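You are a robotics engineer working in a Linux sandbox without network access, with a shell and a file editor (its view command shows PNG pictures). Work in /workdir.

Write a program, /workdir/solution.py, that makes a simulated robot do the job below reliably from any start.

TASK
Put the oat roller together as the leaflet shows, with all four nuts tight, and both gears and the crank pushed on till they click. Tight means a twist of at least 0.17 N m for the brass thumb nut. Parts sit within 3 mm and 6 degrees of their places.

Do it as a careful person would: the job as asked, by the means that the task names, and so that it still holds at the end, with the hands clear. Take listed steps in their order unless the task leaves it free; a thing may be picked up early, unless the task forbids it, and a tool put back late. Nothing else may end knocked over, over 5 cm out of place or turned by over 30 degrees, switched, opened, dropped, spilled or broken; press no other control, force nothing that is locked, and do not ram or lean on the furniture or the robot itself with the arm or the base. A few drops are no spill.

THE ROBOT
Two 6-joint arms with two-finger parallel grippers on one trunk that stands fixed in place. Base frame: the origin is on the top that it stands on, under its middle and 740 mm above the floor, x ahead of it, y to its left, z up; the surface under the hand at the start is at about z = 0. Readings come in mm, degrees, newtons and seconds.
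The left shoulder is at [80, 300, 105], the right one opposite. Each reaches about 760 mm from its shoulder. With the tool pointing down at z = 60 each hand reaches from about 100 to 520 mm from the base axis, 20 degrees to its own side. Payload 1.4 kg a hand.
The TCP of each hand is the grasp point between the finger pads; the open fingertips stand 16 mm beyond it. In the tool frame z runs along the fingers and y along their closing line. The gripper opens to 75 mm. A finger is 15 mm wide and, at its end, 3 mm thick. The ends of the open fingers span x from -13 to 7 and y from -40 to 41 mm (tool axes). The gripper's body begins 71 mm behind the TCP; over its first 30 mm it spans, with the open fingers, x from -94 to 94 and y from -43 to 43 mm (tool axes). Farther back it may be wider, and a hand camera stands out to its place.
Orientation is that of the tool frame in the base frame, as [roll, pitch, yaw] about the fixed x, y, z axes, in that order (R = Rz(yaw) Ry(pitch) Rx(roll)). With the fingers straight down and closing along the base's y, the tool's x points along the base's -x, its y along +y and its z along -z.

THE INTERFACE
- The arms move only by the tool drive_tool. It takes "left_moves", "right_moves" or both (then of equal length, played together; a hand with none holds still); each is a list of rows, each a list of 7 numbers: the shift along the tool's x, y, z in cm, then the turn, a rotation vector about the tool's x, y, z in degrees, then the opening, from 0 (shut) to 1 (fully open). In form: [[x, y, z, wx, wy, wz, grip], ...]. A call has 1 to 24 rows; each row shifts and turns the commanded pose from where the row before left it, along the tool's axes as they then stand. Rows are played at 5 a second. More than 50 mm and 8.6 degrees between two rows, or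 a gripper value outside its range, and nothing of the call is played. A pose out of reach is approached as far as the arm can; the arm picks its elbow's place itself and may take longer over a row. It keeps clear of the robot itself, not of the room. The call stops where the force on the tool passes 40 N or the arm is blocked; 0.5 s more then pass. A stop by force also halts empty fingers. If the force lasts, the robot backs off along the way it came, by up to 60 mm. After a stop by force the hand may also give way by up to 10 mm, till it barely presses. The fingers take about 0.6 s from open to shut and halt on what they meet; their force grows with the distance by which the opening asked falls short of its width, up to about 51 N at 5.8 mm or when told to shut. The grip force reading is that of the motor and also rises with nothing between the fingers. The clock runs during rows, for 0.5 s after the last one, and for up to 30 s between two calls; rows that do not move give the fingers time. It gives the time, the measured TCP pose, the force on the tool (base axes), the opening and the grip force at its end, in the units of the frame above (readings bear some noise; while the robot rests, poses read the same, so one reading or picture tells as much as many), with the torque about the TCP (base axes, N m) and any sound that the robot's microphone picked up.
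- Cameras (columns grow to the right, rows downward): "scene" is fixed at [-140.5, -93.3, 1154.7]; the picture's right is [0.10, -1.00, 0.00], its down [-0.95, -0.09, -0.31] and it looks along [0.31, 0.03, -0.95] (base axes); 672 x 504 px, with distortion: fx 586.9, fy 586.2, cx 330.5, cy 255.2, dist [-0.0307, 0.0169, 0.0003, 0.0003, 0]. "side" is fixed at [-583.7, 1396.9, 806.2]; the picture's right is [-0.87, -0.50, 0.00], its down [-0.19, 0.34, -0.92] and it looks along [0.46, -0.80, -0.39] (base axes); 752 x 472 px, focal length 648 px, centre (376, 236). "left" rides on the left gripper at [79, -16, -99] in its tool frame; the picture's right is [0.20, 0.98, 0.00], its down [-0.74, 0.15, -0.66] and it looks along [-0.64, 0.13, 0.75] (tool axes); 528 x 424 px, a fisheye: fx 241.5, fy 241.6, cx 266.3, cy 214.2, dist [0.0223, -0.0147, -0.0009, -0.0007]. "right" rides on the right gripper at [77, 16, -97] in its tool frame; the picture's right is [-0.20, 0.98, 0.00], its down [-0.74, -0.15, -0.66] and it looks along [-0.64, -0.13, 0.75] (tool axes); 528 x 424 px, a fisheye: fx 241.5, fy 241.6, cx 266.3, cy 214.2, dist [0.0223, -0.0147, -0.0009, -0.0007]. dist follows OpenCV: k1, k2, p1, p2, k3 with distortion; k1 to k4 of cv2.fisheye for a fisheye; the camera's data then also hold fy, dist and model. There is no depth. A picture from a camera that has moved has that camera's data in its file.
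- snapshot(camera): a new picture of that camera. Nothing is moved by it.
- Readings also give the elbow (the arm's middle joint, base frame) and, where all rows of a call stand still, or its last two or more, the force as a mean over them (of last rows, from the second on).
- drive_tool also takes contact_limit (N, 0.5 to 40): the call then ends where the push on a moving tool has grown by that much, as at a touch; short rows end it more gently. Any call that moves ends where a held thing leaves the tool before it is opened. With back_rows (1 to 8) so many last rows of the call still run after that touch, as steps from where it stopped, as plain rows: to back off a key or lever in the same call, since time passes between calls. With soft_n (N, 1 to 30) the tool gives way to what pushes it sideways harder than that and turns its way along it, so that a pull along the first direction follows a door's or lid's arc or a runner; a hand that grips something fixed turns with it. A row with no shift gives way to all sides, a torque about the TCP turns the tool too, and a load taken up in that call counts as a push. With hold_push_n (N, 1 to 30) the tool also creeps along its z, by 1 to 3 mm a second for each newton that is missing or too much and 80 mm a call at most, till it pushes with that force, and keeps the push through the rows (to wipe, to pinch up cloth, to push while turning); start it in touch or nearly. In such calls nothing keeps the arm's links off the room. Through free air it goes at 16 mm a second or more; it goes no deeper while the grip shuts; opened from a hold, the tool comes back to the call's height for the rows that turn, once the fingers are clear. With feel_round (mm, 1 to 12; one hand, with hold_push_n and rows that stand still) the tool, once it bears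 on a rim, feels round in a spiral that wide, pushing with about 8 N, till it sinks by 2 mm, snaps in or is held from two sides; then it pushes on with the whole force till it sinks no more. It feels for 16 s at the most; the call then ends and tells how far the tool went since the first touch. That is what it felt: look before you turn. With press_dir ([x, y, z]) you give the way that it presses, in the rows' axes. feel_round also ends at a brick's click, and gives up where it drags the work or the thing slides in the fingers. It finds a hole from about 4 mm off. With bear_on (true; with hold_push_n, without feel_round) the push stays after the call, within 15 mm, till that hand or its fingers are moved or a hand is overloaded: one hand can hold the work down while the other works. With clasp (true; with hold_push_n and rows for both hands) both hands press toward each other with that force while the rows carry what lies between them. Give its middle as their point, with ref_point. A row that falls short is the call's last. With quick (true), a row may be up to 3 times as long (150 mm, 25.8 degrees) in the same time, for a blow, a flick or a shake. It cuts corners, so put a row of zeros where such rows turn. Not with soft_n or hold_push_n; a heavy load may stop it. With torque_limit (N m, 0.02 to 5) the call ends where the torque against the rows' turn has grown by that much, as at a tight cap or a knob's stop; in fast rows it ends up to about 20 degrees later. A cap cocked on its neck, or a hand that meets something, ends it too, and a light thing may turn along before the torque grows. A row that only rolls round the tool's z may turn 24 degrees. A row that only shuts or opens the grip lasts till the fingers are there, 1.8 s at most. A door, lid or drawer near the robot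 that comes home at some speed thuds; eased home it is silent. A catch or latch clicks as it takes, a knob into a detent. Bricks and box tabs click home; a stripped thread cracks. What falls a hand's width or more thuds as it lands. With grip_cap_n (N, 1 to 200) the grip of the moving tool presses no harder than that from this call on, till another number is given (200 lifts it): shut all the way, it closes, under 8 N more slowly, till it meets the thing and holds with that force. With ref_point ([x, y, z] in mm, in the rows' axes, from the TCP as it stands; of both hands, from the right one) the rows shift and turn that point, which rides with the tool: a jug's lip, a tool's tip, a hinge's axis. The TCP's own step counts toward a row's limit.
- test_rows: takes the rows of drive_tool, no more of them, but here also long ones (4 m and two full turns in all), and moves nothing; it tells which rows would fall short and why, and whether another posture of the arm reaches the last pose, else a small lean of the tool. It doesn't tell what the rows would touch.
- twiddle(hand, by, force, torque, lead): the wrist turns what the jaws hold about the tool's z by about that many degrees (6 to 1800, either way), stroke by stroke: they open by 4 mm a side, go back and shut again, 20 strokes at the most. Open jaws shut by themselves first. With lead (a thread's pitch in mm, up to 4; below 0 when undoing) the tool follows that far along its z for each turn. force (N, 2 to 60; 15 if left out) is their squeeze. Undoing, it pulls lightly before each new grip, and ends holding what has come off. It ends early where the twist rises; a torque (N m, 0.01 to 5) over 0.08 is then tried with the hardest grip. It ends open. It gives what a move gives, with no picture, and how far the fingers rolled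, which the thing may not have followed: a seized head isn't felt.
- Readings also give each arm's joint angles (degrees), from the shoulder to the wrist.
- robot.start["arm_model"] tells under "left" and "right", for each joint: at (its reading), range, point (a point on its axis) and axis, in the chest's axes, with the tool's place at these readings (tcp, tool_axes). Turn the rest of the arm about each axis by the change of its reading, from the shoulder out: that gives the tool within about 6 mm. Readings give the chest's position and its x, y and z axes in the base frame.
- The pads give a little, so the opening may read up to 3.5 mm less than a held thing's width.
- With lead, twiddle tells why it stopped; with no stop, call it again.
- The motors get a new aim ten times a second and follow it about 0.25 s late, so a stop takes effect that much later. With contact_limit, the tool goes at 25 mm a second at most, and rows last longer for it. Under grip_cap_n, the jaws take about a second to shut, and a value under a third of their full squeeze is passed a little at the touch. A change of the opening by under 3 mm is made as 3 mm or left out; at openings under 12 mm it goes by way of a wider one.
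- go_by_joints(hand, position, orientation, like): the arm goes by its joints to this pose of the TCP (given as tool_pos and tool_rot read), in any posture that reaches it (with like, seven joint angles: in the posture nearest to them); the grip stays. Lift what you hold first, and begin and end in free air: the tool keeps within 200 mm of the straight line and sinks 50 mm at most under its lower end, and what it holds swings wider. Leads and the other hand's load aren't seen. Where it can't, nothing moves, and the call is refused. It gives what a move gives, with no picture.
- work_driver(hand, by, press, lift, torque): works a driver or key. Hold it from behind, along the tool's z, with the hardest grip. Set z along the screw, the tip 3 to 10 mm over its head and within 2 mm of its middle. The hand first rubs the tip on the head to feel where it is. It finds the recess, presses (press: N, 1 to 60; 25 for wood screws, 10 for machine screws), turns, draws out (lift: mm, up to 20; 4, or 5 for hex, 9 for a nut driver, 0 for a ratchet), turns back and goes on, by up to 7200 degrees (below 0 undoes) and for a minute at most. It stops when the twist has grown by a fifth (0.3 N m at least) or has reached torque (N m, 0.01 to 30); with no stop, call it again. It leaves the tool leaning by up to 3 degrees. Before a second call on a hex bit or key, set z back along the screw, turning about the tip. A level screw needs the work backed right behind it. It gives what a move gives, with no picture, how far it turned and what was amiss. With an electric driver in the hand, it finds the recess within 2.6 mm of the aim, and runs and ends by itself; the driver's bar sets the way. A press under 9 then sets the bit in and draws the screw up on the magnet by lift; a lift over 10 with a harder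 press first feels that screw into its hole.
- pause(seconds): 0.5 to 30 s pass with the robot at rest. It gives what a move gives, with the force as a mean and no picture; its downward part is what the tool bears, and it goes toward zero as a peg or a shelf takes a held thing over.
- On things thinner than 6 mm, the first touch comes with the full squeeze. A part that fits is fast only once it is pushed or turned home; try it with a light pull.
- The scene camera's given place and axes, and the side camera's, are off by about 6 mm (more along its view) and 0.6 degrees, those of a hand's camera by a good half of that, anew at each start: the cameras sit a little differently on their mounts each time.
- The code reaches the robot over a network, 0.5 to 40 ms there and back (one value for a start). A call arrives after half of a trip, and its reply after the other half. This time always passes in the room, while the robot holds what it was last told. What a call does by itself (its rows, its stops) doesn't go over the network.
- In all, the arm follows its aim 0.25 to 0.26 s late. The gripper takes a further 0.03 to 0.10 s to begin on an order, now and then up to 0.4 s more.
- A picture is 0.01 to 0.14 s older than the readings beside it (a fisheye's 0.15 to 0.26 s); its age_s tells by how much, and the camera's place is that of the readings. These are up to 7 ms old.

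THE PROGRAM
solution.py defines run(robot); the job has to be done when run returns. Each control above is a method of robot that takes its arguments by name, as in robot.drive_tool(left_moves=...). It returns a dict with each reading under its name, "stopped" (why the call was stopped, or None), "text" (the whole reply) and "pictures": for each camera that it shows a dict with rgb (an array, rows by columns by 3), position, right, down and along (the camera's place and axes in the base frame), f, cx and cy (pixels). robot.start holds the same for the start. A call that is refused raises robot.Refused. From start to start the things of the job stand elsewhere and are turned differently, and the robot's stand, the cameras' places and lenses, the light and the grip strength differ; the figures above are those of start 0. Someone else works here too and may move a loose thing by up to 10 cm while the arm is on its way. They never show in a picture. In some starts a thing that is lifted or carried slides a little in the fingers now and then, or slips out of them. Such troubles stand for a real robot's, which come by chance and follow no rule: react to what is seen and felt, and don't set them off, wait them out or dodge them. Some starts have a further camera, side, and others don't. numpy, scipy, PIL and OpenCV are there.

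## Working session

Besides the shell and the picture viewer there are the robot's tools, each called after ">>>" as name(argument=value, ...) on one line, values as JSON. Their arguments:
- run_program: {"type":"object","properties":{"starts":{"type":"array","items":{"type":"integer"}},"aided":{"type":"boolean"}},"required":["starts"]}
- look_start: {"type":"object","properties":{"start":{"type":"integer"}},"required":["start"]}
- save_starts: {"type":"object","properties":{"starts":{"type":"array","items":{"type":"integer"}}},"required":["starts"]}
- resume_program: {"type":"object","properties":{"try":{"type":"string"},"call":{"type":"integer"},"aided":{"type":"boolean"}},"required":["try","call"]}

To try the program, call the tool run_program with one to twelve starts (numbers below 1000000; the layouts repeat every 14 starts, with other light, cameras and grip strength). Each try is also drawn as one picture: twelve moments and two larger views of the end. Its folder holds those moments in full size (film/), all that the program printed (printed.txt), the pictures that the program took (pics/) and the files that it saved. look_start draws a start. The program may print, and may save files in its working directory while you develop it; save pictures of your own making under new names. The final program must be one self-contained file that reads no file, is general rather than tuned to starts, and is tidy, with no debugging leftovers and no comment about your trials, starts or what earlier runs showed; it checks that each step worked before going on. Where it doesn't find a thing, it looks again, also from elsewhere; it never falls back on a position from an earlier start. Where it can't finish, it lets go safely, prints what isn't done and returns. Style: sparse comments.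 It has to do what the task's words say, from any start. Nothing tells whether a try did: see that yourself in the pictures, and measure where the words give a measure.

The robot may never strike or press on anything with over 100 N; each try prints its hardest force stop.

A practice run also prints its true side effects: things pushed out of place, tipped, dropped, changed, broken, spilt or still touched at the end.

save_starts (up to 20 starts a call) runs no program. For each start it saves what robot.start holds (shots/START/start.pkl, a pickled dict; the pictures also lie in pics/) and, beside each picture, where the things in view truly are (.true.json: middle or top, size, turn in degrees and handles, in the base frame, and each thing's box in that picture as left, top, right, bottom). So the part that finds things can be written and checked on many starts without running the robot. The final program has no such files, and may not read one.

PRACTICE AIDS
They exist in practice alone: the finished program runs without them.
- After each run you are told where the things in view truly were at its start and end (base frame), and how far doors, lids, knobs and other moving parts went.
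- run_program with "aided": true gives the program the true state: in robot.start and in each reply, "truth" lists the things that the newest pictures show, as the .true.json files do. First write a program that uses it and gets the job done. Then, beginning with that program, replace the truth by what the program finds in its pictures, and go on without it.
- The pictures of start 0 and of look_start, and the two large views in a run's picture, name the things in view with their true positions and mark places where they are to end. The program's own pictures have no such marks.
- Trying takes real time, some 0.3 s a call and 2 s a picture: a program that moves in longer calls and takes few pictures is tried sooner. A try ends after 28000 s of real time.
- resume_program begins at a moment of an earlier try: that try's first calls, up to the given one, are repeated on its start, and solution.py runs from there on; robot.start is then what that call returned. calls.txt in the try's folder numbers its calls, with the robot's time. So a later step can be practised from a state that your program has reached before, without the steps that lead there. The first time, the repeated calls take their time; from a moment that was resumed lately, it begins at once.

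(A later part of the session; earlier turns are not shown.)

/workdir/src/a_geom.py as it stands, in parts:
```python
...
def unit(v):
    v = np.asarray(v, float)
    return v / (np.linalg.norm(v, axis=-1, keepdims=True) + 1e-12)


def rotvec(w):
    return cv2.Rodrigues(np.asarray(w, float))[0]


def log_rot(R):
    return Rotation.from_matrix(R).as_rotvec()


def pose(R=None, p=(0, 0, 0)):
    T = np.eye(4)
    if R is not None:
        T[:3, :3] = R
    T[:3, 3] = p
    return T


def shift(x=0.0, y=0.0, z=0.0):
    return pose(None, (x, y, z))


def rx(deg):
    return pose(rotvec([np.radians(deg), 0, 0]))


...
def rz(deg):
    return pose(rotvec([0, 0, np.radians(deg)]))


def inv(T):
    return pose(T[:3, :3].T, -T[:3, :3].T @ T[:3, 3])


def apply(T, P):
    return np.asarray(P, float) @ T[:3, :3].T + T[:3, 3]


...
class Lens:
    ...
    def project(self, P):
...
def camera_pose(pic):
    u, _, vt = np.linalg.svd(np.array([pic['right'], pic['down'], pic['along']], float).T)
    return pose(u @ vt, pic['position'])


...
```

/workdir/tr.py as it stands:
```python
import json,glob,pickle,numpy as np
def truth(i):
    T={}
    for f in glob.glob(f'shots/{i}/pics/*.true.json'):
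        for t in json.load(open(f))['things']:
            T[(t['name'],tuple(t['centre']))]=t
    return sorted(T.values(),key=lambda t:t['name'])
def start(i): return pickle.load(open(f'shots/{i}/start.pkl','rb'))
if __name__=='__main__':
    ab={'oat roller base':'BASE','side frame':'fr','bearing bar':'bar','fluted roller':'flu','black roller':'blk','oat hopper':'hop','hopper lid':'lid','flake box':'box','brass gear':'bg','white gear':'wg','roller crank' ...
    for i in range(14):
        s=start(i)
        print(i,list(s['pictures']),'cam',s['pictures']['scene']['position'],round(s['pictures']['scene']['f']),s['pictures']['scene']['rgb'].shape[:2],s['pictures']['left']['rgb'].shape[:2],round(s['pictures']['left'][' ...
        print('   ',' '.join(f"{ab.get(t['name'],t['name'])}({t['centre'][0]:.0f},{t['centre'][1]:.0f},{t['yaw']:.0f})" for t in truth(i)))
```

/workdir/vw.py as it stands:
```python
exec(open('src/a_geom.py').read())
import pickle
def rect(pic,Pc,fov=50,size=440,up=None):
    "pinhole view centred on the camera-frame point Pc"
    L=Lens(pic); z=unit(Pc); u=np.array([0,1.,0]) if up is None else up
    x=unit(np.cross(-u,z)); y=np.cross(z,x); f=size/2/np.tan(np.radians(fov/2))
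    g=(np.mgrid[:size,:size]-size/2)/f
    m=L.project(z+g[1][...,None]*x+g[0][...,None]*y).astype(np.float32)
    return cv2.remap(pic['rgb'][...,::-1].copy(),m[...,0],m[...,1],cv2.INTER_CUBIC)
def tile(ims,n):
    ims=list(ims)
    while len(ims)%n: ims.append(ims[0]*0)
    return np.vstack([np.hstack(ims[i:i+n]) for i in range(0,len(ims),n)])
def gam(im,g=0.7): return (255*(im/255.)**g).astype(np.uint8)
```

```bash
cd /workdir; tail -26 runs/004_start0/log.txt | cut -c1-190; cat > t1.py <<'E'
exec(open('vw.py').read())
S=pickle.load(open('runs/004_start0/shots.pkl','rb'))
print([(i,s['tag'],s['cam']) for i,s in enumerate(S)])
o=[]
for s in S:
    if s['tag']=='grip' and s['cam']=='left':
        T=pose(Rotation.from_euler('xyz',s['o']['right_tool_rot'],degrees=True).as_matrix(),s['o']['right_tool_pos'])
        o.append(gam(rect(s['pic'],apply(inv(camera_pose(s['pic']))@T,[0,0,-80]),75,460),.55))
cv2.imwrite('v/a.png',tile(o,3))
E
python3 t1.py
```

```text
left t 85.9 cmd [400. 520.  50.] err [ 0.   0.5 -1.3] [ 0.   0.1 -0.1] F [-0.2, -0.4, 0.6] M [0.01, 0.02, 0.0] g 75.0 0.1 None []
left t 89.7 cmd [379.6 568.2 254. ] err [-0.2  0.8 -0.2] [-0.1  0.2 -0.2] F [1.4, 1.8, 0.7] M [-0.01, 0.04, -0.02] g 75.0 0.0 None []
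right t 95.8 cmd [ 247. -142.  150.] err [-0.7  0.3  1.5] [-0.1 -0.2  0.1] F [0.4, 0.4, 0.2] M [-0.04, -0.01, -0.04] g 75.0 0.1 None []
right t 96.9 cmd [ 247. -142.  100.] err [-0.6 -0.3  1.9] [-0.  -0.3 -0. ] F [-0.2, 1.1, 0.5] M [0.02, -0.01, -0.01] g 75.0 0.1 None []
right t 98.9 cmd [ 247. -142.  100.] err [ 1.3 -3.   0.9] [-0.5 -0.5  0.4] F [2.7, -2.9, 0.1] M [0.44, 0.47, 0.01] g 6.0 51.3 None []
right t 100.0 cmd [ 249.6 -145.1  100. ] err [-0.7 -0.3  0.8] [0.2 0.1 0.3] F [0.1, -1.9, -0.5] M [0.41, 0.34, -0.06] g 5.8 50.8 None []
right t 101.1 cmd [ 252.1 -148.1  100. ] err [-2.   1.6  0.7] [ 0.6  0.5 -0.2] F [-0.6, 1.0, 0.8] M [0.04, 0.1, 0.02] g 5.8 51.4 None []
right t 102.3 cmd [ 254.7 -151.2  100. ] err [-4.2  4.4  0.7] [ 1.2  1.  -0.8] F [-3.6, 4.6, 0.3] M [-0.39, -0.35, 0.04] g 5.8 50.9 None []
right t 103.4 cmd [ 257.3 -154.3  100. ] err [-6.4  7.5  0.7] [ 1.8  1.5 -1.4] F [-5.4, 6.1, -0.1] M [-0.42, -0.53, 0.0] g 6.0 50.5 None []
right t 104.5 cmd [ 259.9 -157.3  100. ] err [-8.7 10.4  0.7] [ 2.5  2.2 -2. ] F [-7.6, 7.5, -0.2] M [-0.61, -0.64, -0.02] g 6.1 50.8 None []
right t 105.6 cmd [ 262.4 -160.4  100. ] err [-10.8  13.1   0.7] [ 3.1  2.6 -2.5] F [-7.6, 10.6, -0.6] M [-0.81, -0.59, -0.07] g 6.5 51.2 None []
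right t 106.8 cmd [ 265.  -163.4  100. ] err [-13.   15.5   0.9] [ 3.9  3.3 -2.8] F [-10.4, 11.4, 0.1] M [-0.76, -1.11, -0.04] g 6.8 51.2 None []
[{'name': 'oat roller base', 'centre': [205.0, -101.0, 62.0], 'size': [170.0, 144.0, 124.0], 'yaw': 3.0, 'tilt': 0, 'foot_top_z': [0.0, 125.0]}]
right t 107.9 cmd [ 265.  -163.4  104. ] err [-9.9 12.1 -2.6] [ 2.8  2.5 -2.3] F [-10.6, 6.0, -11.6] M [-0.49, -0.62, -0.03] g 6.3 51.2 None []
right t 109.1 cmd [ 265.  -163.4  108. ] err [-3.7  7.2 -5.6] [ 1.3  1.2 -1.4] F [-8.2, 1.9, -20.3] M [-0.41, -0.25, -0.07] g 5.8 50.9 None []
right t 110.2 cmd [ 265.  -163.4  112. ] err [ 0.9  6.3 -7.3] [ 1.1  0.  -1. ] F [-6.3, 0.6, -25.4] M [-0.42, -0.21, -0.06] g 5.8 50.2 None []
right t 111.3 cmd [ 265.  -163.4  116. ] err [ 4.2  5.3 -8. ] [ 0.8 -0.6 -0.8] F [-4.0, 0.7, -26.9] M [-0.5, -0.31, -0.05] g 5.8 51.8 None []
right t 112.5 cmd [ 265.  -163.4  120. ] err [ 6.2  5.  -7.7] [ 0.4 -1.1 -0.7] F [-4.4, -0.5, -27.8] M [-0.54, -0.39, -0.01] g 6.0 51.5 None []
right t 113.6 cmd [ 265.  -163.4  124. ] err [ 7.7  4.6 -7.7] [ 0.2 -1.4 -0.6] F [-4.0, -0.4, -28.2] M [-0.57, -0.45, 0.01] g 6.3 51.1 None []
right t 114.7 cmd [ 265.  -163.4  128. ] err [ 8.4  3.9 -9.1] [ 0.1 -1.6 -0.5] F [-2.7, 0.0, -28.5] M [-0.56, -0.52, -0.06] g 6.5 51.0 None []
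right t 115.8 cmd [ 265.  -163.4  132. ] err [11.2  2.7 -9.5] [-0.3 -2.2 -0.4] F [-3.5, -0.2, -29.4] M [-0.65, -0.6, 0.01] g 6.6 50.9 None []
right t 117.0 cmd [ 265.  -163.4  136. ] err [ 14.8   0.7 -10.1] [-0.9 -3.1 -0.2] F [-2.4, -1.2, -30.5] M [-0.74, -0.75, -0.03] g 6.8 51.2 None []
[{'name': 'oat roller base', 'centre': [239.0, -124.0, 76.0], 'size': [170.0, 144.0, 124.0], 'yaw': 7.0, 'tilt': 9, 'foot_top_z': [-2.0, 154.0]}]
right t 118.2 cmd [ 265.  -163.4  100. ] err [22.8 -6.1  2.8] [-1.9 -5.9  1.9] F [12.5, -9.6, 9.7] M [1.51, 1.11, -0.09] g 7.8 50.9 None []
right t 119.9 cmd [ 265.  -163.4  100. ] err [ 0.5 -0.4  0.9] [ 0.  -0.5  0.3] F [-0.6, -0.1, 0.0] M [-0.03, -0.03, -0.02] g 74.8 0.0 None []
right t 120.8 cmd [ 265.  -163.4  155. ] err [ 1.2 -1.8  0.8] [-0.1 -0.3  0.2] F [-1.6, -0.6, -2.2] M [-0.02, -0.03, -0.04] g 74.8 0.1 None []
[(0, 'grip', 'left'), (1, 'grip', 'scene'), (2, 'grip', 'side'), (3, 'grip', 'left'), (4, 'grip', 'scene'), (5, 'grip', 'side'), (6, 'grip', 'left'), (7, 'grip', 'scene'), (8, 'grip', 'side'), (9, 'grip', 'left'), (10, 'grip', 'left'), (11, 'grip', 'left'), (12, 'open', 'right'), (13, 'open', 'right'), (14, 'open', 'right'), (15, 'open', 'right'), (16, 'open', 'right'), (17, 'open', 'right'), (18, 'open', 'right'), (19, 'open', 'left'), (20, 'open', 'left'), (21, 'open', 'left'), (22, 'open', 'left'), (23, 'open', 'left'), (24, 'open', 'left'), (25, 'open', 'left'), (26, 'stud', 'right'), (27, 'stud', 'right'), (28, 'stud', 'right'), (29, 'lift', 'right'), (30, 'lift', 'side')]
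```

View /workdir/v/a.png

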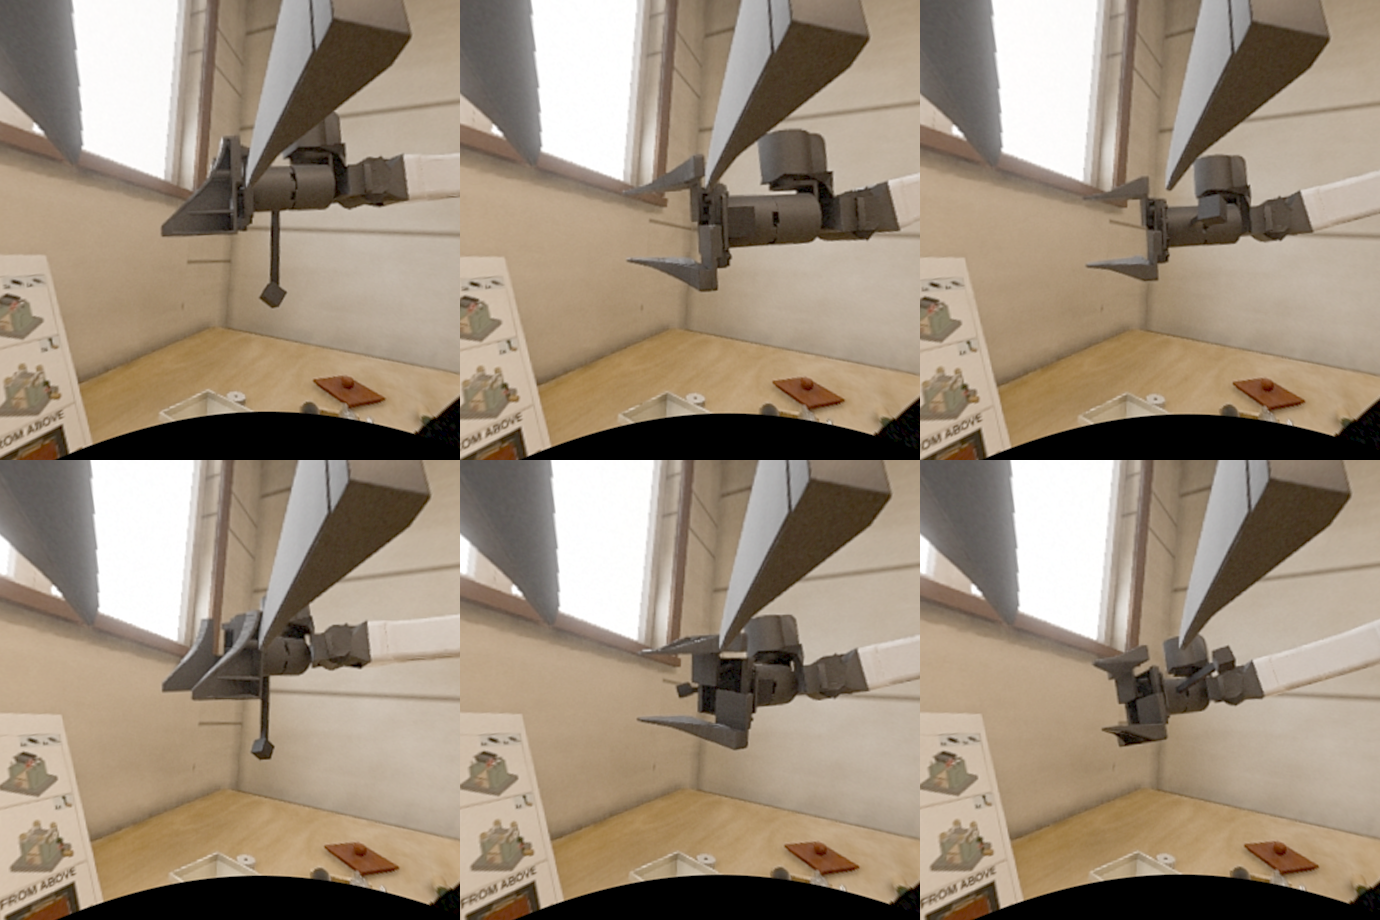

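```bash
cd /workdir
cat > src/b_shape.py <<'E'


# ---------------------------------------------------------------- shapes

class Shape:
    """A union of convex solids, with sampled creases, cylinder limbs and surface points."""

    def __init__(self, step=2.5):
        self.step = step
        self.solids, self.corners, self.paint = [], [], []
        self.lines, self.marks, self.rods = [], [], []

    def _along(self, a, b):
        a, b = np.asarray(a, float), np.asarray(b, float)
        n = int(np.linalg.norm(b - a) / self.step + 0.63) or 1
        return a + np.outer((np.arange(n) + 0.5) / n, b - a), np.tile(unit(b - a), (n, 1))

    def _circle(self, centre, axis, r, n=None):
        n = n or max(12, int(2 * np.pi * r / self.step))
        u, v = np.eye(3)[(axis + 1) % 3], np.eye(3)[(axis + 2) % 3]
        t = 2 * np.pi * (np.arange(n)[:, None] + 0.5) / n
        return centre + r * (np.cos(t) * u + np.sin(t) * v), np.cos(t) * v - np.sin(t) * u

    def loft(self, a, b, paint, creases=True):
        """The convex solid between two matching polygons."""
        a, b = np.asarray(a, float), np.asarray(b, float)
        a2, b2 = np.roll(a, -1, 0), np.roll(b, -1, 0)
        normals = unit(np.vstack([np.cross(a, a2).sum(0), np.cross(b, b2).sum(0), np.cross(b2 - a, b - a2)]))
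        corners = np.vstack([a, b])
        normals *= np.sign(np.sum(normals * (np.vstack([a[0], b[0], a]) - corners.mean(0)), 1))[:, None]
        self.solids.append(np.c_[normals, -(corners @ normals.T).max(0)])
        self.corners.append(corners)
        self.paint.append(paint)
        if creases:
            for ends in ((a, a2), (b, b2), (a, b)):
                self.lines += [self._along(p, q) for p, q in zip(*ends)]
        return self

    def prism(self, axis, lo, hi, outline, paint):
        return self.loft(*[[np.roll([h, *p], axis) for p in outline] for h in (lo, hi)], paint)

    def box(self, x, y, z, paint):
        return self.prism(2, *z, [(x[0], y[0]), (x[1], y[0]), (x[1], y[1]), (x[0], y[1])], paint)

    def rod(self, axis, lo, hi, r, paint, at=(0, 0), r_hi=None, rims=(True, True)):
        ends, radii = [np.roll([h, *at], axis).astype(float) for h in (lo, hi)], (r, r_hi or r)
        self.loft(*[self._circle(e, axis, s, 12 if r < 8 else 20)[0] for e, s in zip(ends, radii)], paint, False)
        self.lines += [self._circle(e, axis, s) for e, s, rim in zip(ends, radii, rims) if rim]
        if r_hi is None:
            centres, axes = self._along(*ends)
            self.rods.append(np.c_[centres, axes, np.full(len(centres), r)])
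        return self

    def hole(self, axis, level, r, at=(0, 0)):
        self.marks.append(self._circle(np.roll([level, *at], axis), axis, r))
        return self

    def depth(self, P):
        """Signed distance (a lower bound) of points from each solid."""
        return np.maximum.reduceat(P @ self.planes[:, :3].T + self.planes[:, 3], self.first, -1)

    def done(self):
        self.planes = np.vstack(self.solids)
        self.first = np.cumsum([0] + [len(s) for s in self.solids[:-1]])
        self.hull = np.vstack(self.corners)
        self.middle = (self.hull.min(0) + self.hull.max(0)) / 2
        self.radius = np.linalg.norm(self.hull - self.middle, axis=1).max()
        P, D = (np.vstack(x) for x in zip(*self.lines))
        u = unit(np.cross(D, [0.31, 0.53, 0.79]))
        t = np.arange(16)[:, None, None] * np.pi / 8
        inside = self.depth(P + 0.7 * (np.cos(t) * u + np.sin(t) * np.cross(D, u))).min(-1) < 1e-6
        count = inside.sum(0)
        crease = (count < 7) | ((count > 9) & (count < 15))
        P, D = (np.vstack(x) for x in zip((P[crease], D[crease]), *self.marks))
        rods = np.vstack(self.rods) if self.rods else np.zeros((0, 7))
        self.point = np.vstack([P, rods[:, :3], rods[:, :3]])
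        self.along = np.vstack([D, rods[:, 3:6], rods[:, 3:6]])
        self.limb = np.r_[np.zeros(len(P)), rods[:, 6], -rods[:, 6]]
        return self

    def edges(self, eye):
        """Edge points as seen from eye (in the shape's frame)."""
        v = eye - self.point
        v -= self.along * np.sum(v * self.along, 1)[:, None]
        s = np.abs(self.limb) / np.maximum(np.linalg.norm(v, axis=1), 2 * np.abs(self.limb) + 1e-6)
        v = unit(v)
        return (self.point + (np.abs(self.limb) * s)[:, None] * v
                + (self.limb * np.sqrt(1 - s * s))[:, None] * np.cross(self.along, v))

    def cast(self, eye, P, swell=0.0):
        """Fraction of the way from eye to each point at which each solid is entered (inf: missed)."""
        a = self.planes[:, :3] @ eye + self.planes[:, 3] - swell
        b = (P - eye) @ self.planes[:, :3].T
        t = -a / np.where(np.abs(b) < 1e-9, 1e-9, b)
        enter = np.maximum.reduceat(np.where(b <= -1e-9, t, 0.0), self.first, 1)
        leave = np.minimum.reduceat(np.where(b > -1e-9, t, np.inf), self.first, 1)
        return np.where(enter < leave, enter, np.inf)

    def hides(self, eye, P, swell=-0.25):
        d = unit(P - eye)
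        c = self.middle - eye
        near = np.flatnonzero(np.linalg.norm(c - d * np.maximum(d @ c, 0)[:, None], axis=1) < self.radius + abs(swell))
        out = np.zeros(len(P), bool)
        if len(near):
            out[near] = self.cast(eye, P[near], swell).min(1) < 1
        return out
E
cat > dims.py <<'E'
# parametric models used only to measure the parts
D0=dict(b_x=85,b_y=72,b_h=16,s_x=41,s_y=43,s_r=3,s_top=124,st_x=28,st_y0=60,st_y1=66,st_h=24,
 f_t=9,f_l=54,f_h=82,f_fl=21,f_fh=6,f_hr=4,f_hy=43,n_c=16,n_w=6.5,n_z=70,n_ch=2.5,
 r_w=8,r_l=54,r_h=9,r_hr=3.7,r_hy=43,r_pr=2.5,r_ph=21,
 nu_r=12,nu_h=15,nu_z=3,nu_hr=3.2,wg_r=16.7,wg_hr=3.6,bg_r=12.7,bg_hr=4.6,g_h=12,
 ro_r=15.5,ro_l=30,ro_sr=4.5,ro_a=48,fl_b=72,fl_r=4.5,bl_b=58,bl_m=48,bl_r=3.5,
 c_r=11,c_l=18,c_a0=13,c_w=7,c_d=55,c_hr=11,c_h1=61,c_br=4.5,
 h_x=54,h_y=46,h_top=76,h_rim=68,h_nx=30,h_ny=20,h_nz=26,h_tx=50,h_ty=18,h_th=3,h_hx=41,h_hr=3.5,h_w=2.5,
 l_x=56,l_y=48,l_z0=8,l_z1=12,l_kr=12,l_k0=21,l_k1=33,
 x_x=29,x_y=58,x_h=40,x_w=4,x_kr=10,x_k0=68,x_k1=80,x_kz=22,x_sr=5,
 cr_x0=33,cr_x1=43,cr_y=46,cr_h=30,cr_n=6,cr_px=48,cr_ph=4,cr_c=30)
class NS:
    def __init__(s,d): s.__dict__.update(d)
def rect_(x,y,z): return [(-x,-y,z),(x,-y,z),(x,y,z),(-x,y,z)]
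def walls(s,lo,hi,w,paint):
    o0,o1=rect_(*lo),rect_(*hi); i0,i1=rect_(lo[0]-w,lo[1]-w,lo[2]),rect_(hi[0]-w,hi[1]-w,hi[2])
    for k in range(4):
        s.loft([o0[k-1],o0[k],i0[k],i0[k-1]],[o1[k-1],o1[k],i1[k],i1[k-1]],paint)
def build(name,dd):
    d=NS(dd); s=Shape()
    if name=='base':
        s.box((-d.b_x,d.b_x),(-d.b_y,d.b_y),(0,d.b_h),'dark').box((-d.st_x,d.st_x),(d.st_y0,d.st_y1),(d.b_h,d.st_h),'dark')
        for a in(-1,1):
            for b in(-1,1): s.rod(2,d.b_h,d.s_top,d.s_r,'steel',(a*d.s_x,b*d.s_y))
    if name=='frame':
        s.box((-d.f_t,d.f_t),(-d.f_l,d.f_l),(0,d.n_z),'green').box((d.f_t,d.f_fl),(-d.f_l,d.f_l),(0,d.f_fh),'green')
        m=d.n_c-d.n_w; o=d.n_c+d.n_w; c=d.n_ch; h=d.f_h
        s.prism(0,-d.f_t,d.f_t,[(-m,d.n_z),(m,d.n_z),(m,h-c),(m-c,h),(c-m,h),(-m,h-c)],'green')
        for a in(-1,1):
            s.prism(0,-d.f_t,d.f_t,[(a*o,d.n_z),(a*d.f_l,d.n_z),(a*d.f_l,h),(a*(o+c),h),(a*o,h-c)],'green').hole(2,h,d.f_hr,(0,a*d.f_hy))
    if name=='bar':
        s.box((-d.r_w,d.r_w),(-d.r_l,d.r_l),(0,d.r_h),'steel').rod(2,d.r_h,d.r_ph,d.r_pr,'steel')
        for a in(-1,1): s.hole(2,d.r_h,d.r_hr,(0,a*d.r_hy))
    if name=='nut': s.rod(2,d.nu_z,d.nu_h,d.nu_r,'brass').hole(2,d.nu_h,d.nu_hr)
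    if name=='white': s.rod(2,0,d.g_h,d.wg_r,'white').hole(2,d.g_h,d.wg_hr)
    if name=='brass': s.rod(2,0,d.g_h,d.bg_r,'brass').hole(2,d.g_h,d.bg_hr)
    if name=='fluted': s.rod(0,-d.ro_l,d.ro_l,d.ro_r,'steel').rod(0,-d.ro_a,-d.ro_l,d.ro_sr,'steel').rod(0,d.ro_l,d.fl_b,d.fl_r,'steel')
    if name=='black': s.rod(0,-d.ro_l,d.ro_l,d.ro_r,'dark').rod(0,-d.ro_a,-d.ro_l,d.ro_sr,'steel').rod(0,d.ro_l,d.bl_m,d.ro_sr,'steel').rod(0,d.bl_m,d.bl_b,d.bl_r,'steel')
    if name=='crank':
        s.rod(0,0,d.c_l,d.c_r,'green').hole(0,0,d.c_br).box((d.c_a0,d.c_l),(-d.c_w,d.c_w),(-d.c_d,0),'green').rod(0,d.c_a0,d.c_l,d.c_w,'green',(0,-d.c_d))
        s.rod(0,d.c_l+4,d.c_h1-3,d.c_hr,'wood',(0,-d.c_d),rims=(0,0)).rod(0,d.c_h1-3,d.c_h1,d.c_hr,'wood',(0,-d.c_d),d.c_hr-3,rims=(0,1))
    if name=='hopper':
        walls(s,(d.h_x,d.h_y,d.h_rim),(d.h_x,d.h_y,d.h_top),d.h_w,'white'); walls(s,(d.h_nx,d.h_ny,d.h_nz),(d.h_x,d.h_y,d.h_rim),d.h_w,'white'); walls(s,(d.h_nx,d.h_ny,0),(d.h_nx,d.h_ny,d.h_nz),d.h_w,'white')
        for a in(-1,1): s.box((a*d.h_nx,a*d.h_tx),(-d.h_ty,d.h_ty),(0,d.h_th),'white').hole(2,d.h_th,d.h_hr,(a*d.h_hx,0))
    if name=='lid': s.box((-d.l_x,d.l_x),(-d.l_y,d.l_y),(d.l_z0,d.l_z1),'red').rod(2,d.l_k0,d.l_k1,d.l_kr,'red')
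    if name=='box':
        walls(s,(d.x_x,d.x_y,0),(d.x_x,d.x_y,d.x_h),d.x_w,'wood'); s.box((-d.x_x+1,d.x_x-1),(-d.x_y+1,d.x_y-1),(0,4),'wood')
        s.rod(1,-d.x_k1,-d.x_k0,d.x_kr,'red',(d.x_kz,0)).rod(1,-d.x_k0,-d.x_y,d.x_sr,'red',(d.x_kz,0))
    if name=='cradle':
        s.box((-d.cr_px,d.cr_px),(-d.cr_y,d.cr_y),(0,d.cr_ph),'wood')
        for a in(-1,1):
            x=(a*d.cr_x0,a*d.cr_x1); s.box(x,(-d.cr_y,d.cr_y),(d.cr_ph,21),'wood')
            for y in((-d.cr_y,-d.cr_c-d.cr_n),(-d.cr_c+d.cr_n,d.cr_c-d.cr_n),(d.cr_c+d.cr_n,d.cr_y)): s.box(x,y,(21,d.cr_h),'wood')
    return s.done()
KIND={'oat roller base':'base','side frame':'frame','bearing bar':'bar','fluted roller':'fluted','black roller':'black','oat hopper':'hopper','hopper lid':'lid','flake box':'box','brass gear':'brass','white gear':'white','roller crank':'crank','brass thumb nut':'nut'}
def true_pose(t,dd=D0):
    d=NS(dd); k=KIND[t['name']]; x,y,z=t['centre']; a=t['yaw']
    if k=='frame': return shift(x,y,0)@rz(a)@shift(-6)
    if k=='box': return shift(x,y,0)@rz(a)@shift(0,11)
    if k=='fluted': return shift(x,y,z)@rz(a+90)@shift(-(d.fl_b-d.ro_a)/2)
    if k=='black': return shift(x,y,z)@rz(a+90)@shift(-(d.bl_b-d.ro_a)/2)
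    if k=='crank': return shift(x,y,11)@rz(a-90)@rx(90)@shift(-30.5,0,27.5)
    return shift(x,y,0)@rz(a)
def world(tr,dd=D0):
    W=[(KIND[t['name']],true_pose(t,dd)) for t in tr]; d=dict(W)
    if 'fluted' in d and 'black' in d:
        c=(d['fluted'][:3,3]+d['black'][:3,3])/2; W.append(('cradle',pose(d['fluted'][:3,:3],[c[0],c[1],0])))
    return W
E
cat > ba_lib.py <<'E'
exec(open('vw.py').read()); exec(open('src/b_shape.py').read()); exec(open('dims.py').read())
from tr import *
def T_of(o,s): return pose(Rotation.from_euler('xyz',o[s+'_tool_rot'],degrees=True).as_matrix(),o[s+'_tool_pos'])
def visible(L,C,items,k,block=None):
    sh,T=items[k]; eye=apply(inv(T),C[:3,3]); P=apply(T,sh.edges(eye)); Pc=apply(inv(C),P); uv=L.project(Pc)
    ok=(uv[:,0]>4)&(uv[:,0]<L.w-5)&(uv[:,1]>4)&(uv[:,1]<L.h-5)&(unit(Pc)[:,2]>np.cos(1.08))
    if block is not None:
        i=np.flatnonzero(ok); ok[i]&=~block[uv[i,1].astype(int),uv[i,0].astype(int)]
    for j,(s2,T2) in enumerate(items):
        i=np.flatnonzero(ok)
        if len(i): I=inv(T2); ok[i]&=~s2.hides(apply(I,C[:3,3]),apply(I,P[i]),-.25 if j==k else 1.0)
    return np.flatnonzero(ok)
def overlay(pic,C,items,Pw,fov,size=460,block=None):
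    L=Lens(pic); Pc=apply(inv(C),Pw); im=gam(rect(pic,Pc,fov,size),.6)
    z=unit(Pc); x=unit(np.cross([0,-1.,0],z)); y=np.cross(z,x); f=size/2/np.tan(np.radians(fov/2))
    for k,(sh,T) in enumerate(items):
        i=visible(L,C,items,k,block); Q=apply(inv(C)@T,sh.edges(apply(inv(T),C[:3,3]))[i])@np.array([x,y,z]).T
        for q in Q[Q[:,2]>1]:
            u=(q[:2]/q[2]*f+size/2)
            if (abs(u)<2000).all(): cv2.circle(im,tuple((u*8).astype(int)),8,(255,0,255),-1,cv2.LINE_AA,3)
    return im
E
cat > t1.py <<'E'
exec(open('ba_lib.py').read())
S=pickle.load(open('runs/004_start0/shots.pkl','rb'))
cv2.imwrite('v/a.png',tile([gam(S[i]['pic']['rgb'][130:,60:470,::-1],.5) for i in (12,14,16,19,21,23)],3))
print([(S[i]['o'][S[i]['cam']+'_opening']) for i in range(12,26)])
E
python3 t1.py
```

```text
[75.0, 55.9, 38.1, 19.0, 0.0, 38.1, 75.0, 75.0, 55.9, 38.1, 19.0, 0.0, 38.1, 75.0]
```

View /workdir/v/a.png

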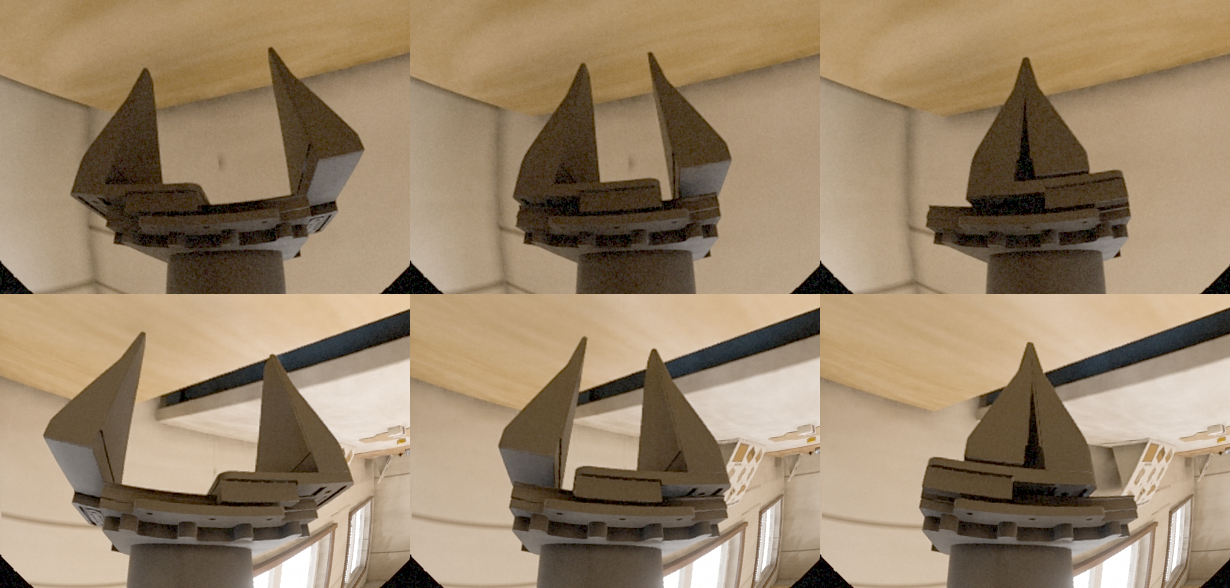

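```bash
cd /workdir; cat > src/c_view.py <<'E'


# ---------------------------------------------------------------- pictures

def lookup(image, uv, mode=cv2.INTER_LINEAR):
    flat = np.clip(np.asarray(uv, np.float32).reshape(-1, 2), -9, 9000)
    grid = np.zeros((len(flat) // 512 + 1, 512, 2), np.float32)
    grid.reshape(-1, 2)[:len(flat)] = flat
    out = cv2.remap(image, grid, None, mode).reshape(grid.size // 2, -1)[:len(flat)]
    return out.reshape(uv.shape[:-1] + image.shape[2:])


def nudge(T, twist):
    """T moved by a small turn and shift given in its own frame."""
    return T @ pose(rotvec(twist[:3]), twist[3:])


class View:
    def __init__(self, pic):
        self.lens = Lens(pic)
        self.rgb = pic['rgb'][..., :3].astype(np.float32)
        self.soft = cv2.GaussianBlur(self.rgb, (0, 0), 0.5)
        grain = np.abs(self.rgb - cv2.blur(self.rgb, (3, 3)))[self.rgb.sum(2) > 60]
        self.floor = 2.0 + 1.2 * float(np.median(grain))
        self.fields = {}

    def field(self, blur):
        """Edge strength with its doubled direction angle, blurred."""
        if not self.fields:
            im = cv2.GaussianBlur(self.rgb, (0, 0), 0.8)
            gx, gy = cv2.Scharr(im, -1, 1, 0) / 32, cv2.Scharr(im, -1, 0, 1) / 32
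            a, b = (gx * gx - gy * gy).sum(2), 2 * (gx * gy).sum(2)
            power = np.hypot(a, b)
            size = np.sqrt(power)
            local = cv2.dilate(size, np.ones((5, 5), np.uint8))
            scale = power / (power + 4 * self.floor ** 2) * size / (local + 1e-3) / (power + 1e-3)
            self.fields[0] = np.dstack([a * scale, b * scale]).astype(np.float32)
        if blur not in self.fields:
            self.fields[blur] = cv2.GaussianBlur(self.fields[0], (0, 0), blur) * np.float32(np.hypot(1, blur))
        return self.fields[blur]

    def inside(self, Pc, uv):
        ok = (uv[..., 0] > 3) & (uv[..., 0] < self.lens.w - 4) & (uv[..., 1] > 3) & (uv[..., 1] < self.lens.h - 4)
        return ok & (unit(Pc)[..., 2] > 0.47)

    def trace(self, Pc, Dc):
        """Pixels of edge points, their normals, and the pixels moved along these per mm."""
        uv = self.lens.project(Pc)
        J = np.stack([self.lens.project(Pc + 0.05 * e) - uv for e in np.eye(3)], -1) / 0.05
        t = np.einsum('nij,nj->ni', J, Dc)
        n = unit(t)[:, ::-1] * [1, -1]
        return uv, n, np.einsum('ni,nij->nj', n, J), np.linalg.norm(t, axis=1)

    def peaks(self, uv, n, reach):
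        """Offsets along n of the colour edges near uv, and their strengths (0 to 1)."""
        s = np.arange(-reach - 1, reach + 1.01, 0.5)
        line = uv[:, None] + s[:, None] * n[:, None]
        t = (n[:, ::-1] * [1, -1])[:, None]
        profile = sum(lookup(self.soft, line + k * t, cv2.INTER_CUBIC) for k in (-1, 0, 1)) / 3
        g = np.linalg.norm(profile[:, 2:] - profile[:, :-2], axis=2)
        a, b, c = g[:, :-2], g[:, 1:-1], g[:, 2:]
        offset = s[2:-2] + 0.25 * np.clip((a - c) / np.minimum(a - 2 * b + c, -1e-6), -1, 1)
        strength = b * b / (b * b + 6 * self.floor ** 2) * np.sqrt(b / (b.max(1, keepdims=True) + 1e-6))
        return offset, np.where((b >= a) & (b > c) & (b > self.floor), strength, 0.0)


def associate(offset, strength, expected, spread):
    """The likeliest edge for each point, and its weight."""
    like = strength * np.exp(-0.5 * ((offset - expected[:, None]) / spread) ** 2)
    rows, best = np.arange(len(like)), like.argmax(1)
    return offset[rows, best], like[rows, best] ** 2 / (like.sum(1) + 0.1) / 0.9
E
cat > ba1.py <<'E'
exec(open('ba_lib.py').read()); exec(open('src/c_view.py').read())
S=pickle.load(open('runs/003_start0/shots.pkl','rb'))
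block={}
for s in('left','right'):
    m=np.percentile([x['pic']['rgb'].max(2) for x in S if x['cam']==s],70,axis=0)<85
    m[:165]=0; m=cv2.dilate(m.astype(np.uint8),np.ones((9,9),np.uint8)); m[320:,130:400]=1; block[s]=m>0
tr={ (t['name'],tuple(t['centre'])):t for x in S for t in x['truth']}
W=world(list(tr.values())); print([k for k,_ in W])
SH={k:build(k,D0) for k,_ in W}; items=[(SH[k],T) for k,T in W]
def gather(V,C,items,blk):
    P=[];D=[];K=[];I=[]
    for k,(sh,T) in enumerate(items):
        if np.linalg.norm(T[:3,3]-C[:3,3])>480: continue
        i=visible(V.lens,C,items,k,blk)
        P.append(apply(T,sh.edges(apply(inv(T),C[:3,3]))[i])); D.append(sh.along[i]@T[:3,:3].T); K.append(np.full(len(i),k)); I.append(i)
    return np.vstack(P),np.vstack(D),np.concatenate(K),np.concatenate(I)
def fitcam(V,C,items,blk,sched):
    for reach,spread in sched:
        P,D,K,I=gather(V,C,items,blk); Pc=apply(inv(C),P); uv,n,g,ln=V.trace(Pc,D@C[:3,:3]); off,st=V.peaks(uv,n,reach)
        J=-np.c_[np.cross(Pc,g),g]; x=np.zeros(6); w0=np.minimum(ln*2.5/3,1)
        for it in range(4):
            o,w=associate(off,st,J@x,spread); w=w*w0
            x=np.linalg.solve(J.T@(J*w[:,None])+np.diag([1e3]*3+[.3]*3),J.T@(w*o))
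        C=nudge(C,x)
    return C,(w*(abs(o-J@x)<.8)).sum()/w0.sum()
if __name__=='__main__':
  out=[]
  for i,s in enumerate(S):
    if s['tag'].startswith('leaf'): continue
    V=View(s['pic']); C0=camera_pose(s['pic']); blk=block[s['cam']]
    P,D,K,I=gather(V,C0,items,blk); j=np.random.permutation(len(P))[:500]
    Pc=apply(inv(C0),P[j]); uv,n,g,ln=V.trace(Pc,D[j]@C0[:3,:3]); a2=np.c_[n[:,0]**2-n[:,1]**2,2*n[:,0]*n[:,1]]
    G=np.radians(np.array(np.meshgrid(np.arange(-6,6.1,.5),np.arange(-6,6.1,.5),np.arange(-4,4.1,2))).reshape(3,-1).T)
    Rm=Rotation.from_rotvec(G).as_matrix()
    sc=(lookup(V.field(2),V.lens.project(Pc@Rm))*a2).sum(2).mean(1)
    res=[fitcam(V,C0@pose(Rm[b]),items,blk,[(8,4),(6,2.5),(4,1.5),(3,1)]) for b in np.argsort(-sc)[[0,3,10,30]]]
    C,q=max(res,key=lambda r:r[1]); E=inv(C0)@C
    print(i,s['tag'],round(q,2),np.round(np.degrees(log_rot(E[:3,:3])),1),np.round(E[:3,3],1),end=' | ' if i%2==0 else '\n')
    out.append((i,C))
  pickle.dump((W,out,block),open('ba1.pkl','wb'))
E
time python3 ba1.py
```

```text
['base', 'frame', 'bar', 'frame', 'bar', 'fluted', 'black', 'hopper', 'lid', 'box', 'brass', 'white', 'crank', 'nut', 'nut', 'nut', 'cradle']
10 bar 0.56 [-2.9  1.1  2.8] [-7.  -4.1 -4.9] | 11 bar 0.42 [-2.1  0.5  1.9] [-3.7  0.5 -4.3]
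12 bar 0.5 [-3.7 -0.4 -0.1] [-3.1 -3.6 -6.9] | 13 bar 0.42 [1.8 1.  4. ] [-4.8  4.4 -3. ]
14 bar 0.49 [-2.5 -2.8 -0.4] [ 7.9 -3.  -3.8] | 15 frame 0.51 [-2.6  1.   2.7] [-5.9 -2.5 -2.2]
16 frame 0.46 [-2.7  1.   2.4] [-5.   0.2 -4.3] | 17 frame 0.5 [-3.4 -1.6 -1.2] [-1.1 -2.4 -9.3]
18 frame 0.5 [2.4 0.8 3.9] [-4.6  5.5 -2.4] | 19 frame 0.62 [-3.1 -2.3  0.1] [ 6.6 -4.3 -1.9]
20 frame 0.5 [-2.6  0.8  2.1] [-4.2  1.4 -4.5] | 21 nut 0.47 [-3.4  1.1  3.2] [-8.1 -6.1 -0.7]
22 nut 0.47 [-2.7  0.9  2.7] [-8.3 -1.6 -1.4] | 23 nut 0.56 [-3.7 -1.3 -0.6] [-3.9 -4.  -9.8]
24 box 0.5 [-2.4  1.5  3.4] [-15.2   0.1  -4.7] | 25 box 0.52 [-2.1 -3.5 -0.8] [ 9.4 -5.  -7.6]
26 hopper 0.54 [-3.3  2.4 -3.5] [ -0.8  -7.  -13.6] | 27 hopper 0.5 [-3.4  2.5 -3.3] [ -1.9  -1.2 -14.7]
28 hopper 0.42 [-1.   1.8 -6.6] [-4.8 -0.  -7.9] | 29 hopper 0.36 [ 0.2  3.5 -0.2] [ -7.5   1.1 -17.3]
30 hopper 0.41 [-0.1 -0.4 -5.6] [-4.2  9.2 -9.2] | 31 hopper 0.49 [-3.2  2.8 -3. ] [ -1.4   1.3 -12.7]
32 wgear 0.41 [ 1.3 -1.3 -6.3] [ 2.6 -1.9 -0.6] | 33 wgear 0.43 [-3.5 -5.3  0. ] [ 6.3 -4.6 -6.7]
34 wgear 0.42 [-1.9  0.9 -6.7] [ -3.8  -2.3 -15.2] | 35 rollers 0.23 [-0.3  1.3 -4.3] [-3.2  0.  -5. ]
36 rollers 0.3 [-3.6  4.2 -3. ] [-6.5 -4.  -3.1] | 37 rollers 0.28 [-0.3  0.3 -6.1] [  2.5   1.8 -10.4]
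38 rollers 0.24 [ 1.2  3.  -2.2] [-6.2  6.6 -4.9] | 39 rollers 0.25 [-0.9  0.1 -4.4] [-4.2 11.3 -2.4]
40 rollers 0.22 [-0.3  2.6 -0.5] [-2.   5.  -1.2] | 41 base 0.44 [-3.3  2.3 -3.5] [  3.6  -3.4 -10.2]
42 base 0.38 [-3.6  2.3 -3.2] [  4.   -2.6 -12.3] | 43 base 0.42 [-1.4  1.8 -6.6] [-1.7  1.9 -6.3]
44 base 0.22 [-2.4  2.3 -1.5] [  3.1 -12.6 -11.3] | 45 base 0.4 [-1.7 -0.8 -4.6] [-2.1 10.5 -5. ]
46 base 0.32 [-1.5  5.6 -2.4] [-12.6  -5.1 -13.8] | 47 lid 0.53 [-3.   1.  -5.2] [ -7.8  -4.8 -10.7]
48 lid 0.39 [ 0.5  1.2 -3.5] [-10.2   9.8   1.1] | 49 lid 0.43 [-1.   2.5 -5.9] [-11.5  -7.9  -8.4]
50 lid 0.56 [-0.5  3.8  0.2] [-12.3   0.6  -9.3] | 51 crank 0.29 [-1.9  1.5 -1.9] [-4.1 -1.3  1.5]
52 crank 0.34 [-3.1  0.7 -2.8] [-2.7 -2.9 -1.6] | 53 crank 0.21 [-1.5 -1.5 -5.4] [-3.5 -6.4 -7.9]
54 crank 0.49 [ 0.2  3.  -0.2] [-5.1 -0.8 -2.3] | 55 crank 0.35 [-1.4 -0.3 -5.8] [-4.8 -2.8 -9. ]
56 crank 0.5 [-5.6  5.3 -0. ] [-8.8 -3.8 -5.5] | 57 bgear 0.33 [-2.1  2.3 -3.6] [-4.  -5.  -8.7]
58 bgear 0.41 [-2.5 -0.3 -6.4] [-1.9  3.1 -5. ] | 59 bgear 0.28 [-0.7 -0.9 -5.3] [ 4.   3.4 -0.1]
real	0m29.247s
user	0m27.424s
sys	0m2.395s
```

```bash
cd /workdir; cat > ba2.py <<'E'
exec(open('ba1.py').read().split("if __name__")[0])
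import sys,os,json
import scipy.sparse as sp
W,cams,block=pickle.load(open('ba1.pkl','rb')); dd=dict(D0)
if os.path.exists('ba2.pkl'):
    W,cams,d2=pickle.load(open('ba2.pkl','rb')); dd.update({k:v for k,v in d2.items() if k in dd})
for a in sys.argv[2:]: k,v=a.split('='); dd[k]=float(v)
W0=world(list(tr.values()))
views={i:View(S[i]['pic']) for i,_ in cams}
FIX={'b_x':85,'b_y':72,'s_top':124,'f_l':54,'f_h':82,'r_l':54,'h_x':54,'h_y':46,'h_top':76,'l_x':56,'l_y':48,'x_x':29,'x_h':40,'g_h':12,'nu_h':15,'r_ph':21,'l_k1':33,'c_h1':61}
keys=list(dd)
def step(reach,spread,kcam=None):
    global W,cams
    SH={k:build(k,dd) for k,_ in W}; items=[(SH[k],T) for k,T in W]
    DS={}
    for k in SH:
        DS[k]=[]
        for j,key in enumerate(keys):
            if key.split('_')[0] not in {'base':'b s st','frame':'f n','bar':'r','nut':'nu','white':'wg g','brass':'bg g','fluted':'ro fl','black':'ro bl','crank':'c','hopper':'h','lid':'l','box':'x','cradle':'cr'}[k].split(): continue
            s2=build(k,{**dd,key:dd[key]+1e-8*100})
            if len(s2.point)!=len(SH[k].point): s2=build(k,{**dd,key:dd[key]-1e-6}); sg=-1
            else: sg=1
            if len(s2.point)==len(SH[k].point) and np.abs(s2.point-SH[k].point).max()<1e-3: DS[k].append((j,s2,sg))
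    nc,no=len(cams),len(W); N=6*nc+6*no+len(keys); blocks=[]
    for ci,(i,C) in enumerate(cams):
        V=views[i]; P,D,K,I=gather(V,C,items,block[S[i]['cam']]); Pc=apply(inv(C),P); uv,n,g,ln=V.trace(Pc,D@C[:3,:3]); off,st=V.peaks(uv,n,reach)
        J=np.zeros((len(P),N)); J[:,6*ci:6*ci+6]=-np.c_[np.cross(Pc,g),g]
        for k in np.unique(K):
            m=K==k; sh,T=items[k]; go=g[m]@(inv(C)@T)[:3,:3]; eye=apply(inv(T),C[:3,3]); Po=sh.edges(eye)[I[m]]
            J[m,6*nc+6*k:6*nc+6*k+6]=np.c_[np.cross(Po,go),go]
            for j,s2,sg in DS[W[k][0]]: J[m,6*nc+6*no+j]=((s2.edges(eye)[I[m]]-Po)*go).sum(1)/1e-6*sg
        blocks.append((sp.csr_matrix(J),off,st,np.minimum(ln*2.5/3,1),K))
    pr=np.zeros(N); mu=np.zeros(N); pr[:6*nc]=np.tile([1e3]*3+[.1]*3,nc)
    for k,((nm,T),(_,T0)) in enumerate(zip(W,W0)):
        a=6*nc+6*k; E=inv(T)@T0; mu[a:a+6]=np.r_[log_rot(E[:3,:3]),E[:3,3]]
        pr[a:a+6]=[1e10,1e10,1e4,30,30,1e5]
        if nm in('nut','white','brass'): pr[a+2]=1e10
        if nm in('fluted','black'): pr[a:a+6]=[1e10,1e6,1e4,3,3,30]
        if nm=='crank': pr[a:a+6]=[1e6,1e4,1e4,3,30,3]
        if nm=='cradle': pr[a+3:a+5]=1
    for j,key in enumerate(keys):
        a=6*nc+6*no+j; pr[a]=300 if key in FIX else 1; mu[a]=FIX[key]-dd[key] if key in FIX else 0
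    x=np.zeros(N)
    for it in range(5):
        H=np.diag(pr); b=pr*mu; q=[]; 
        for J,off,st,w0,K in blocks:
            o,w=associate(off,st,J@x,spread); w=w*w0; H=H+(J.T@J.multiply(w[:,None])).toarray(); b=b+J.T@(w*o); q.append((w*(abs(o-J@x)<.8)).sum()/w0.sum())
        x=np.linalg.solve(H,b)
    cams=[(i,nudge(C,x[6*c:6*c+6])) for c,(i,C) in enumerate(cams)]
    W=[(nm,nudge(T,x[6*nc+6*k:6*nc+6*k+6])) for k,(nm,T) in enumerate(W)]
    for j,key in enumerate(keys): dd[key]+=x[6*nc+6*no+j]
    print(reach,np.mean(q).round(3)); return q
for r,s in eval(sys.argv[1]): q=step(r,s)
print(np.round(q,2)); print({k:round(float(v),1) for k,v in dd.items()})
pickle.dump((W,cams,dd),open('ba2.pkl','wb'))
E
time python3 ba2.py "[(7,3),(6,2.5),(5,2),(4,1.5),(3,1)]"
cat > ov.py <<'E'
exec(open('ba1.py').read().split("if __name__")[0])
import sys
W,cams,dd=pickle.load(open('ba2.pkl','rb')); cams=dict(cams)
SH={k:build(k,dd) for k,_ in W}; items=[(SH[k],T) for k,T in W]
P={'bar':([394,218,10],50),'frame':([300,202,45],50),'nut':([343,98,8],18),'box':([473,33,20],50),'hopper':([429,-135,40],50),'wgear':([477,-321,8],22),'rollers':([304,-301,25],50),'base':([205,-101,50],60),'lid':([290,-485,15],50),'crank':([127,-444,11],38),'bgear':([190,-245,8],20)}
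cv2.imwrite('v/a.png',tile([overlay(S[i]['pic'],cams[i],items,*P[S[i]['tag']],block=block[S[i]['cam']]) for i in eval(sys.argv[1])],3))
E
python3 ov.py "[18,43,36,39,54,29,24,48,22]"
```

```text
['base', 'frame', 'bar', 'frame', 'bar', 'fluted', 'black', 'hopper', 'lid', 'box', 'brass', 'white', 'crank', 'nut', 'nut', 'nut', 'cradle']
7 0.38
6 0.435
5 0.487
4 0.543
3 0.567
[0.62 0.6  0.67 0.6  0.66 0.68 0.7  0.69 0.69 0.73 0.7  0.65 0.61 0.68
 0.62 0.74 0.65 0.63 0.59 0.63 0.57 0.6  0.43 0.44 0.61 0.56 0.58 0.45
 0.28 0.29 0.24 0.6  0.6  0.63 0.31 0.66 0.58 0.58 0.54 0.59 0.65 0.35
 0.45 0.36 0.59 0.54 0.69 0.55 0.53 0.36]
{'b_x': 84.8, 'b_y': 71.8, 'b_h': 18.5, 's_x': 39.2, 's_y': 42.3, 's_r': 2.8, 's_top': 124.0, 'st_x': 26.5, 'st_y0': 66.7, 'st_y1': 66.7, 'st_h': 29.4, 'f_t': 7.8, 'f_l': 54.0, 'f_h': 82.0, 'f_fl': 21.9, 'f_fh': 0.4, 'f_hr': 3.9, 'f_hy': 42.1, 'n_c': 16.1, 'n_w': 5.5, 'n_z': 71.6, 'n_ch': 2.1, 'r_w': 8.0, 'r_l': 54.0, 'r_h': 9.7, 'r_hr': 3.8, 'r_hy': 42.1, 'r_pr': 2.0, 'r_ph': 21.0, 'nu_r': 11.7, 'nu_h': 14.9, 'nu_z': 4.0, 'nu_hr': 3.2, 'wg_r': 17.5, 'wg_hr': 3.9, 'bg_r': 14.4, 'bg_hr': 5.1, 'g_h': 12.0, 'ro_r': 15.4, 'ro_l': 31.4, 'ro_sr': 4.7, 'ro_a': 45.9, 'fl_b': 70.4, 'fl_r': 4.7, 'bl_b': 59.1, 'bl_m': 49.6, 'bl_r': 3.6, 'c_r': 10.5, 'c_l': 17.1, 'c_a0': 11.4, 'c_w': 6.5, 'c_d': 54.6, 'c_hr': 10.8, 'c_h1': 61.0, 'c_br': 3.3, 'h_x': 54.0, 'h_y': 46.0, 'h_top': 76.0, 'h_rim': 65.6, 'h_nx': 30.0, 'h_ny': 20.6, 'h_nz': 26.1, 'h_tx': 47.1, 'h_ty': 19.9, 'h_th': 4.6, 'h_hx': 39.0, 'h_hr': 3.6, 'h_w': 2.9, 'l_x': 56.0, 'l_y': 48.1, 'l_z0': 10.9, 'l_z1': 10.9, 'l_kr': 12.3, 'l_k0': 18.0, 'l_k1': 33.0, 'x_x': 28.6, 'x_y': 58.4, 'x_h': 39.7, 'x_w': 4.2, 'x_kr': 9.4, 'x_k0': 62.5, 'x_k1': 77.5, 'x_kz': 21.7, 'x_sr': 5.6, 'cr_x0': 34.2, 'cr_x1': 44.1, 'cr_y':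 46.6, 'cr_h': 29.0, 'cr_n': 5.6, 'cr_px': 50.0, 'cr_ph': 0.0, 'cr_c': 30.1}
['base', 'frame', 'bar', 'frame', 'bar', 'fluted', 'black', 'hopper', 'lid', 'box', 'brass', 'white', 'crank', 'nut', 'nut', 'nut', 'cradle']
real	0m18.439s
user	0m20.718s
sys	0m1.069s
```

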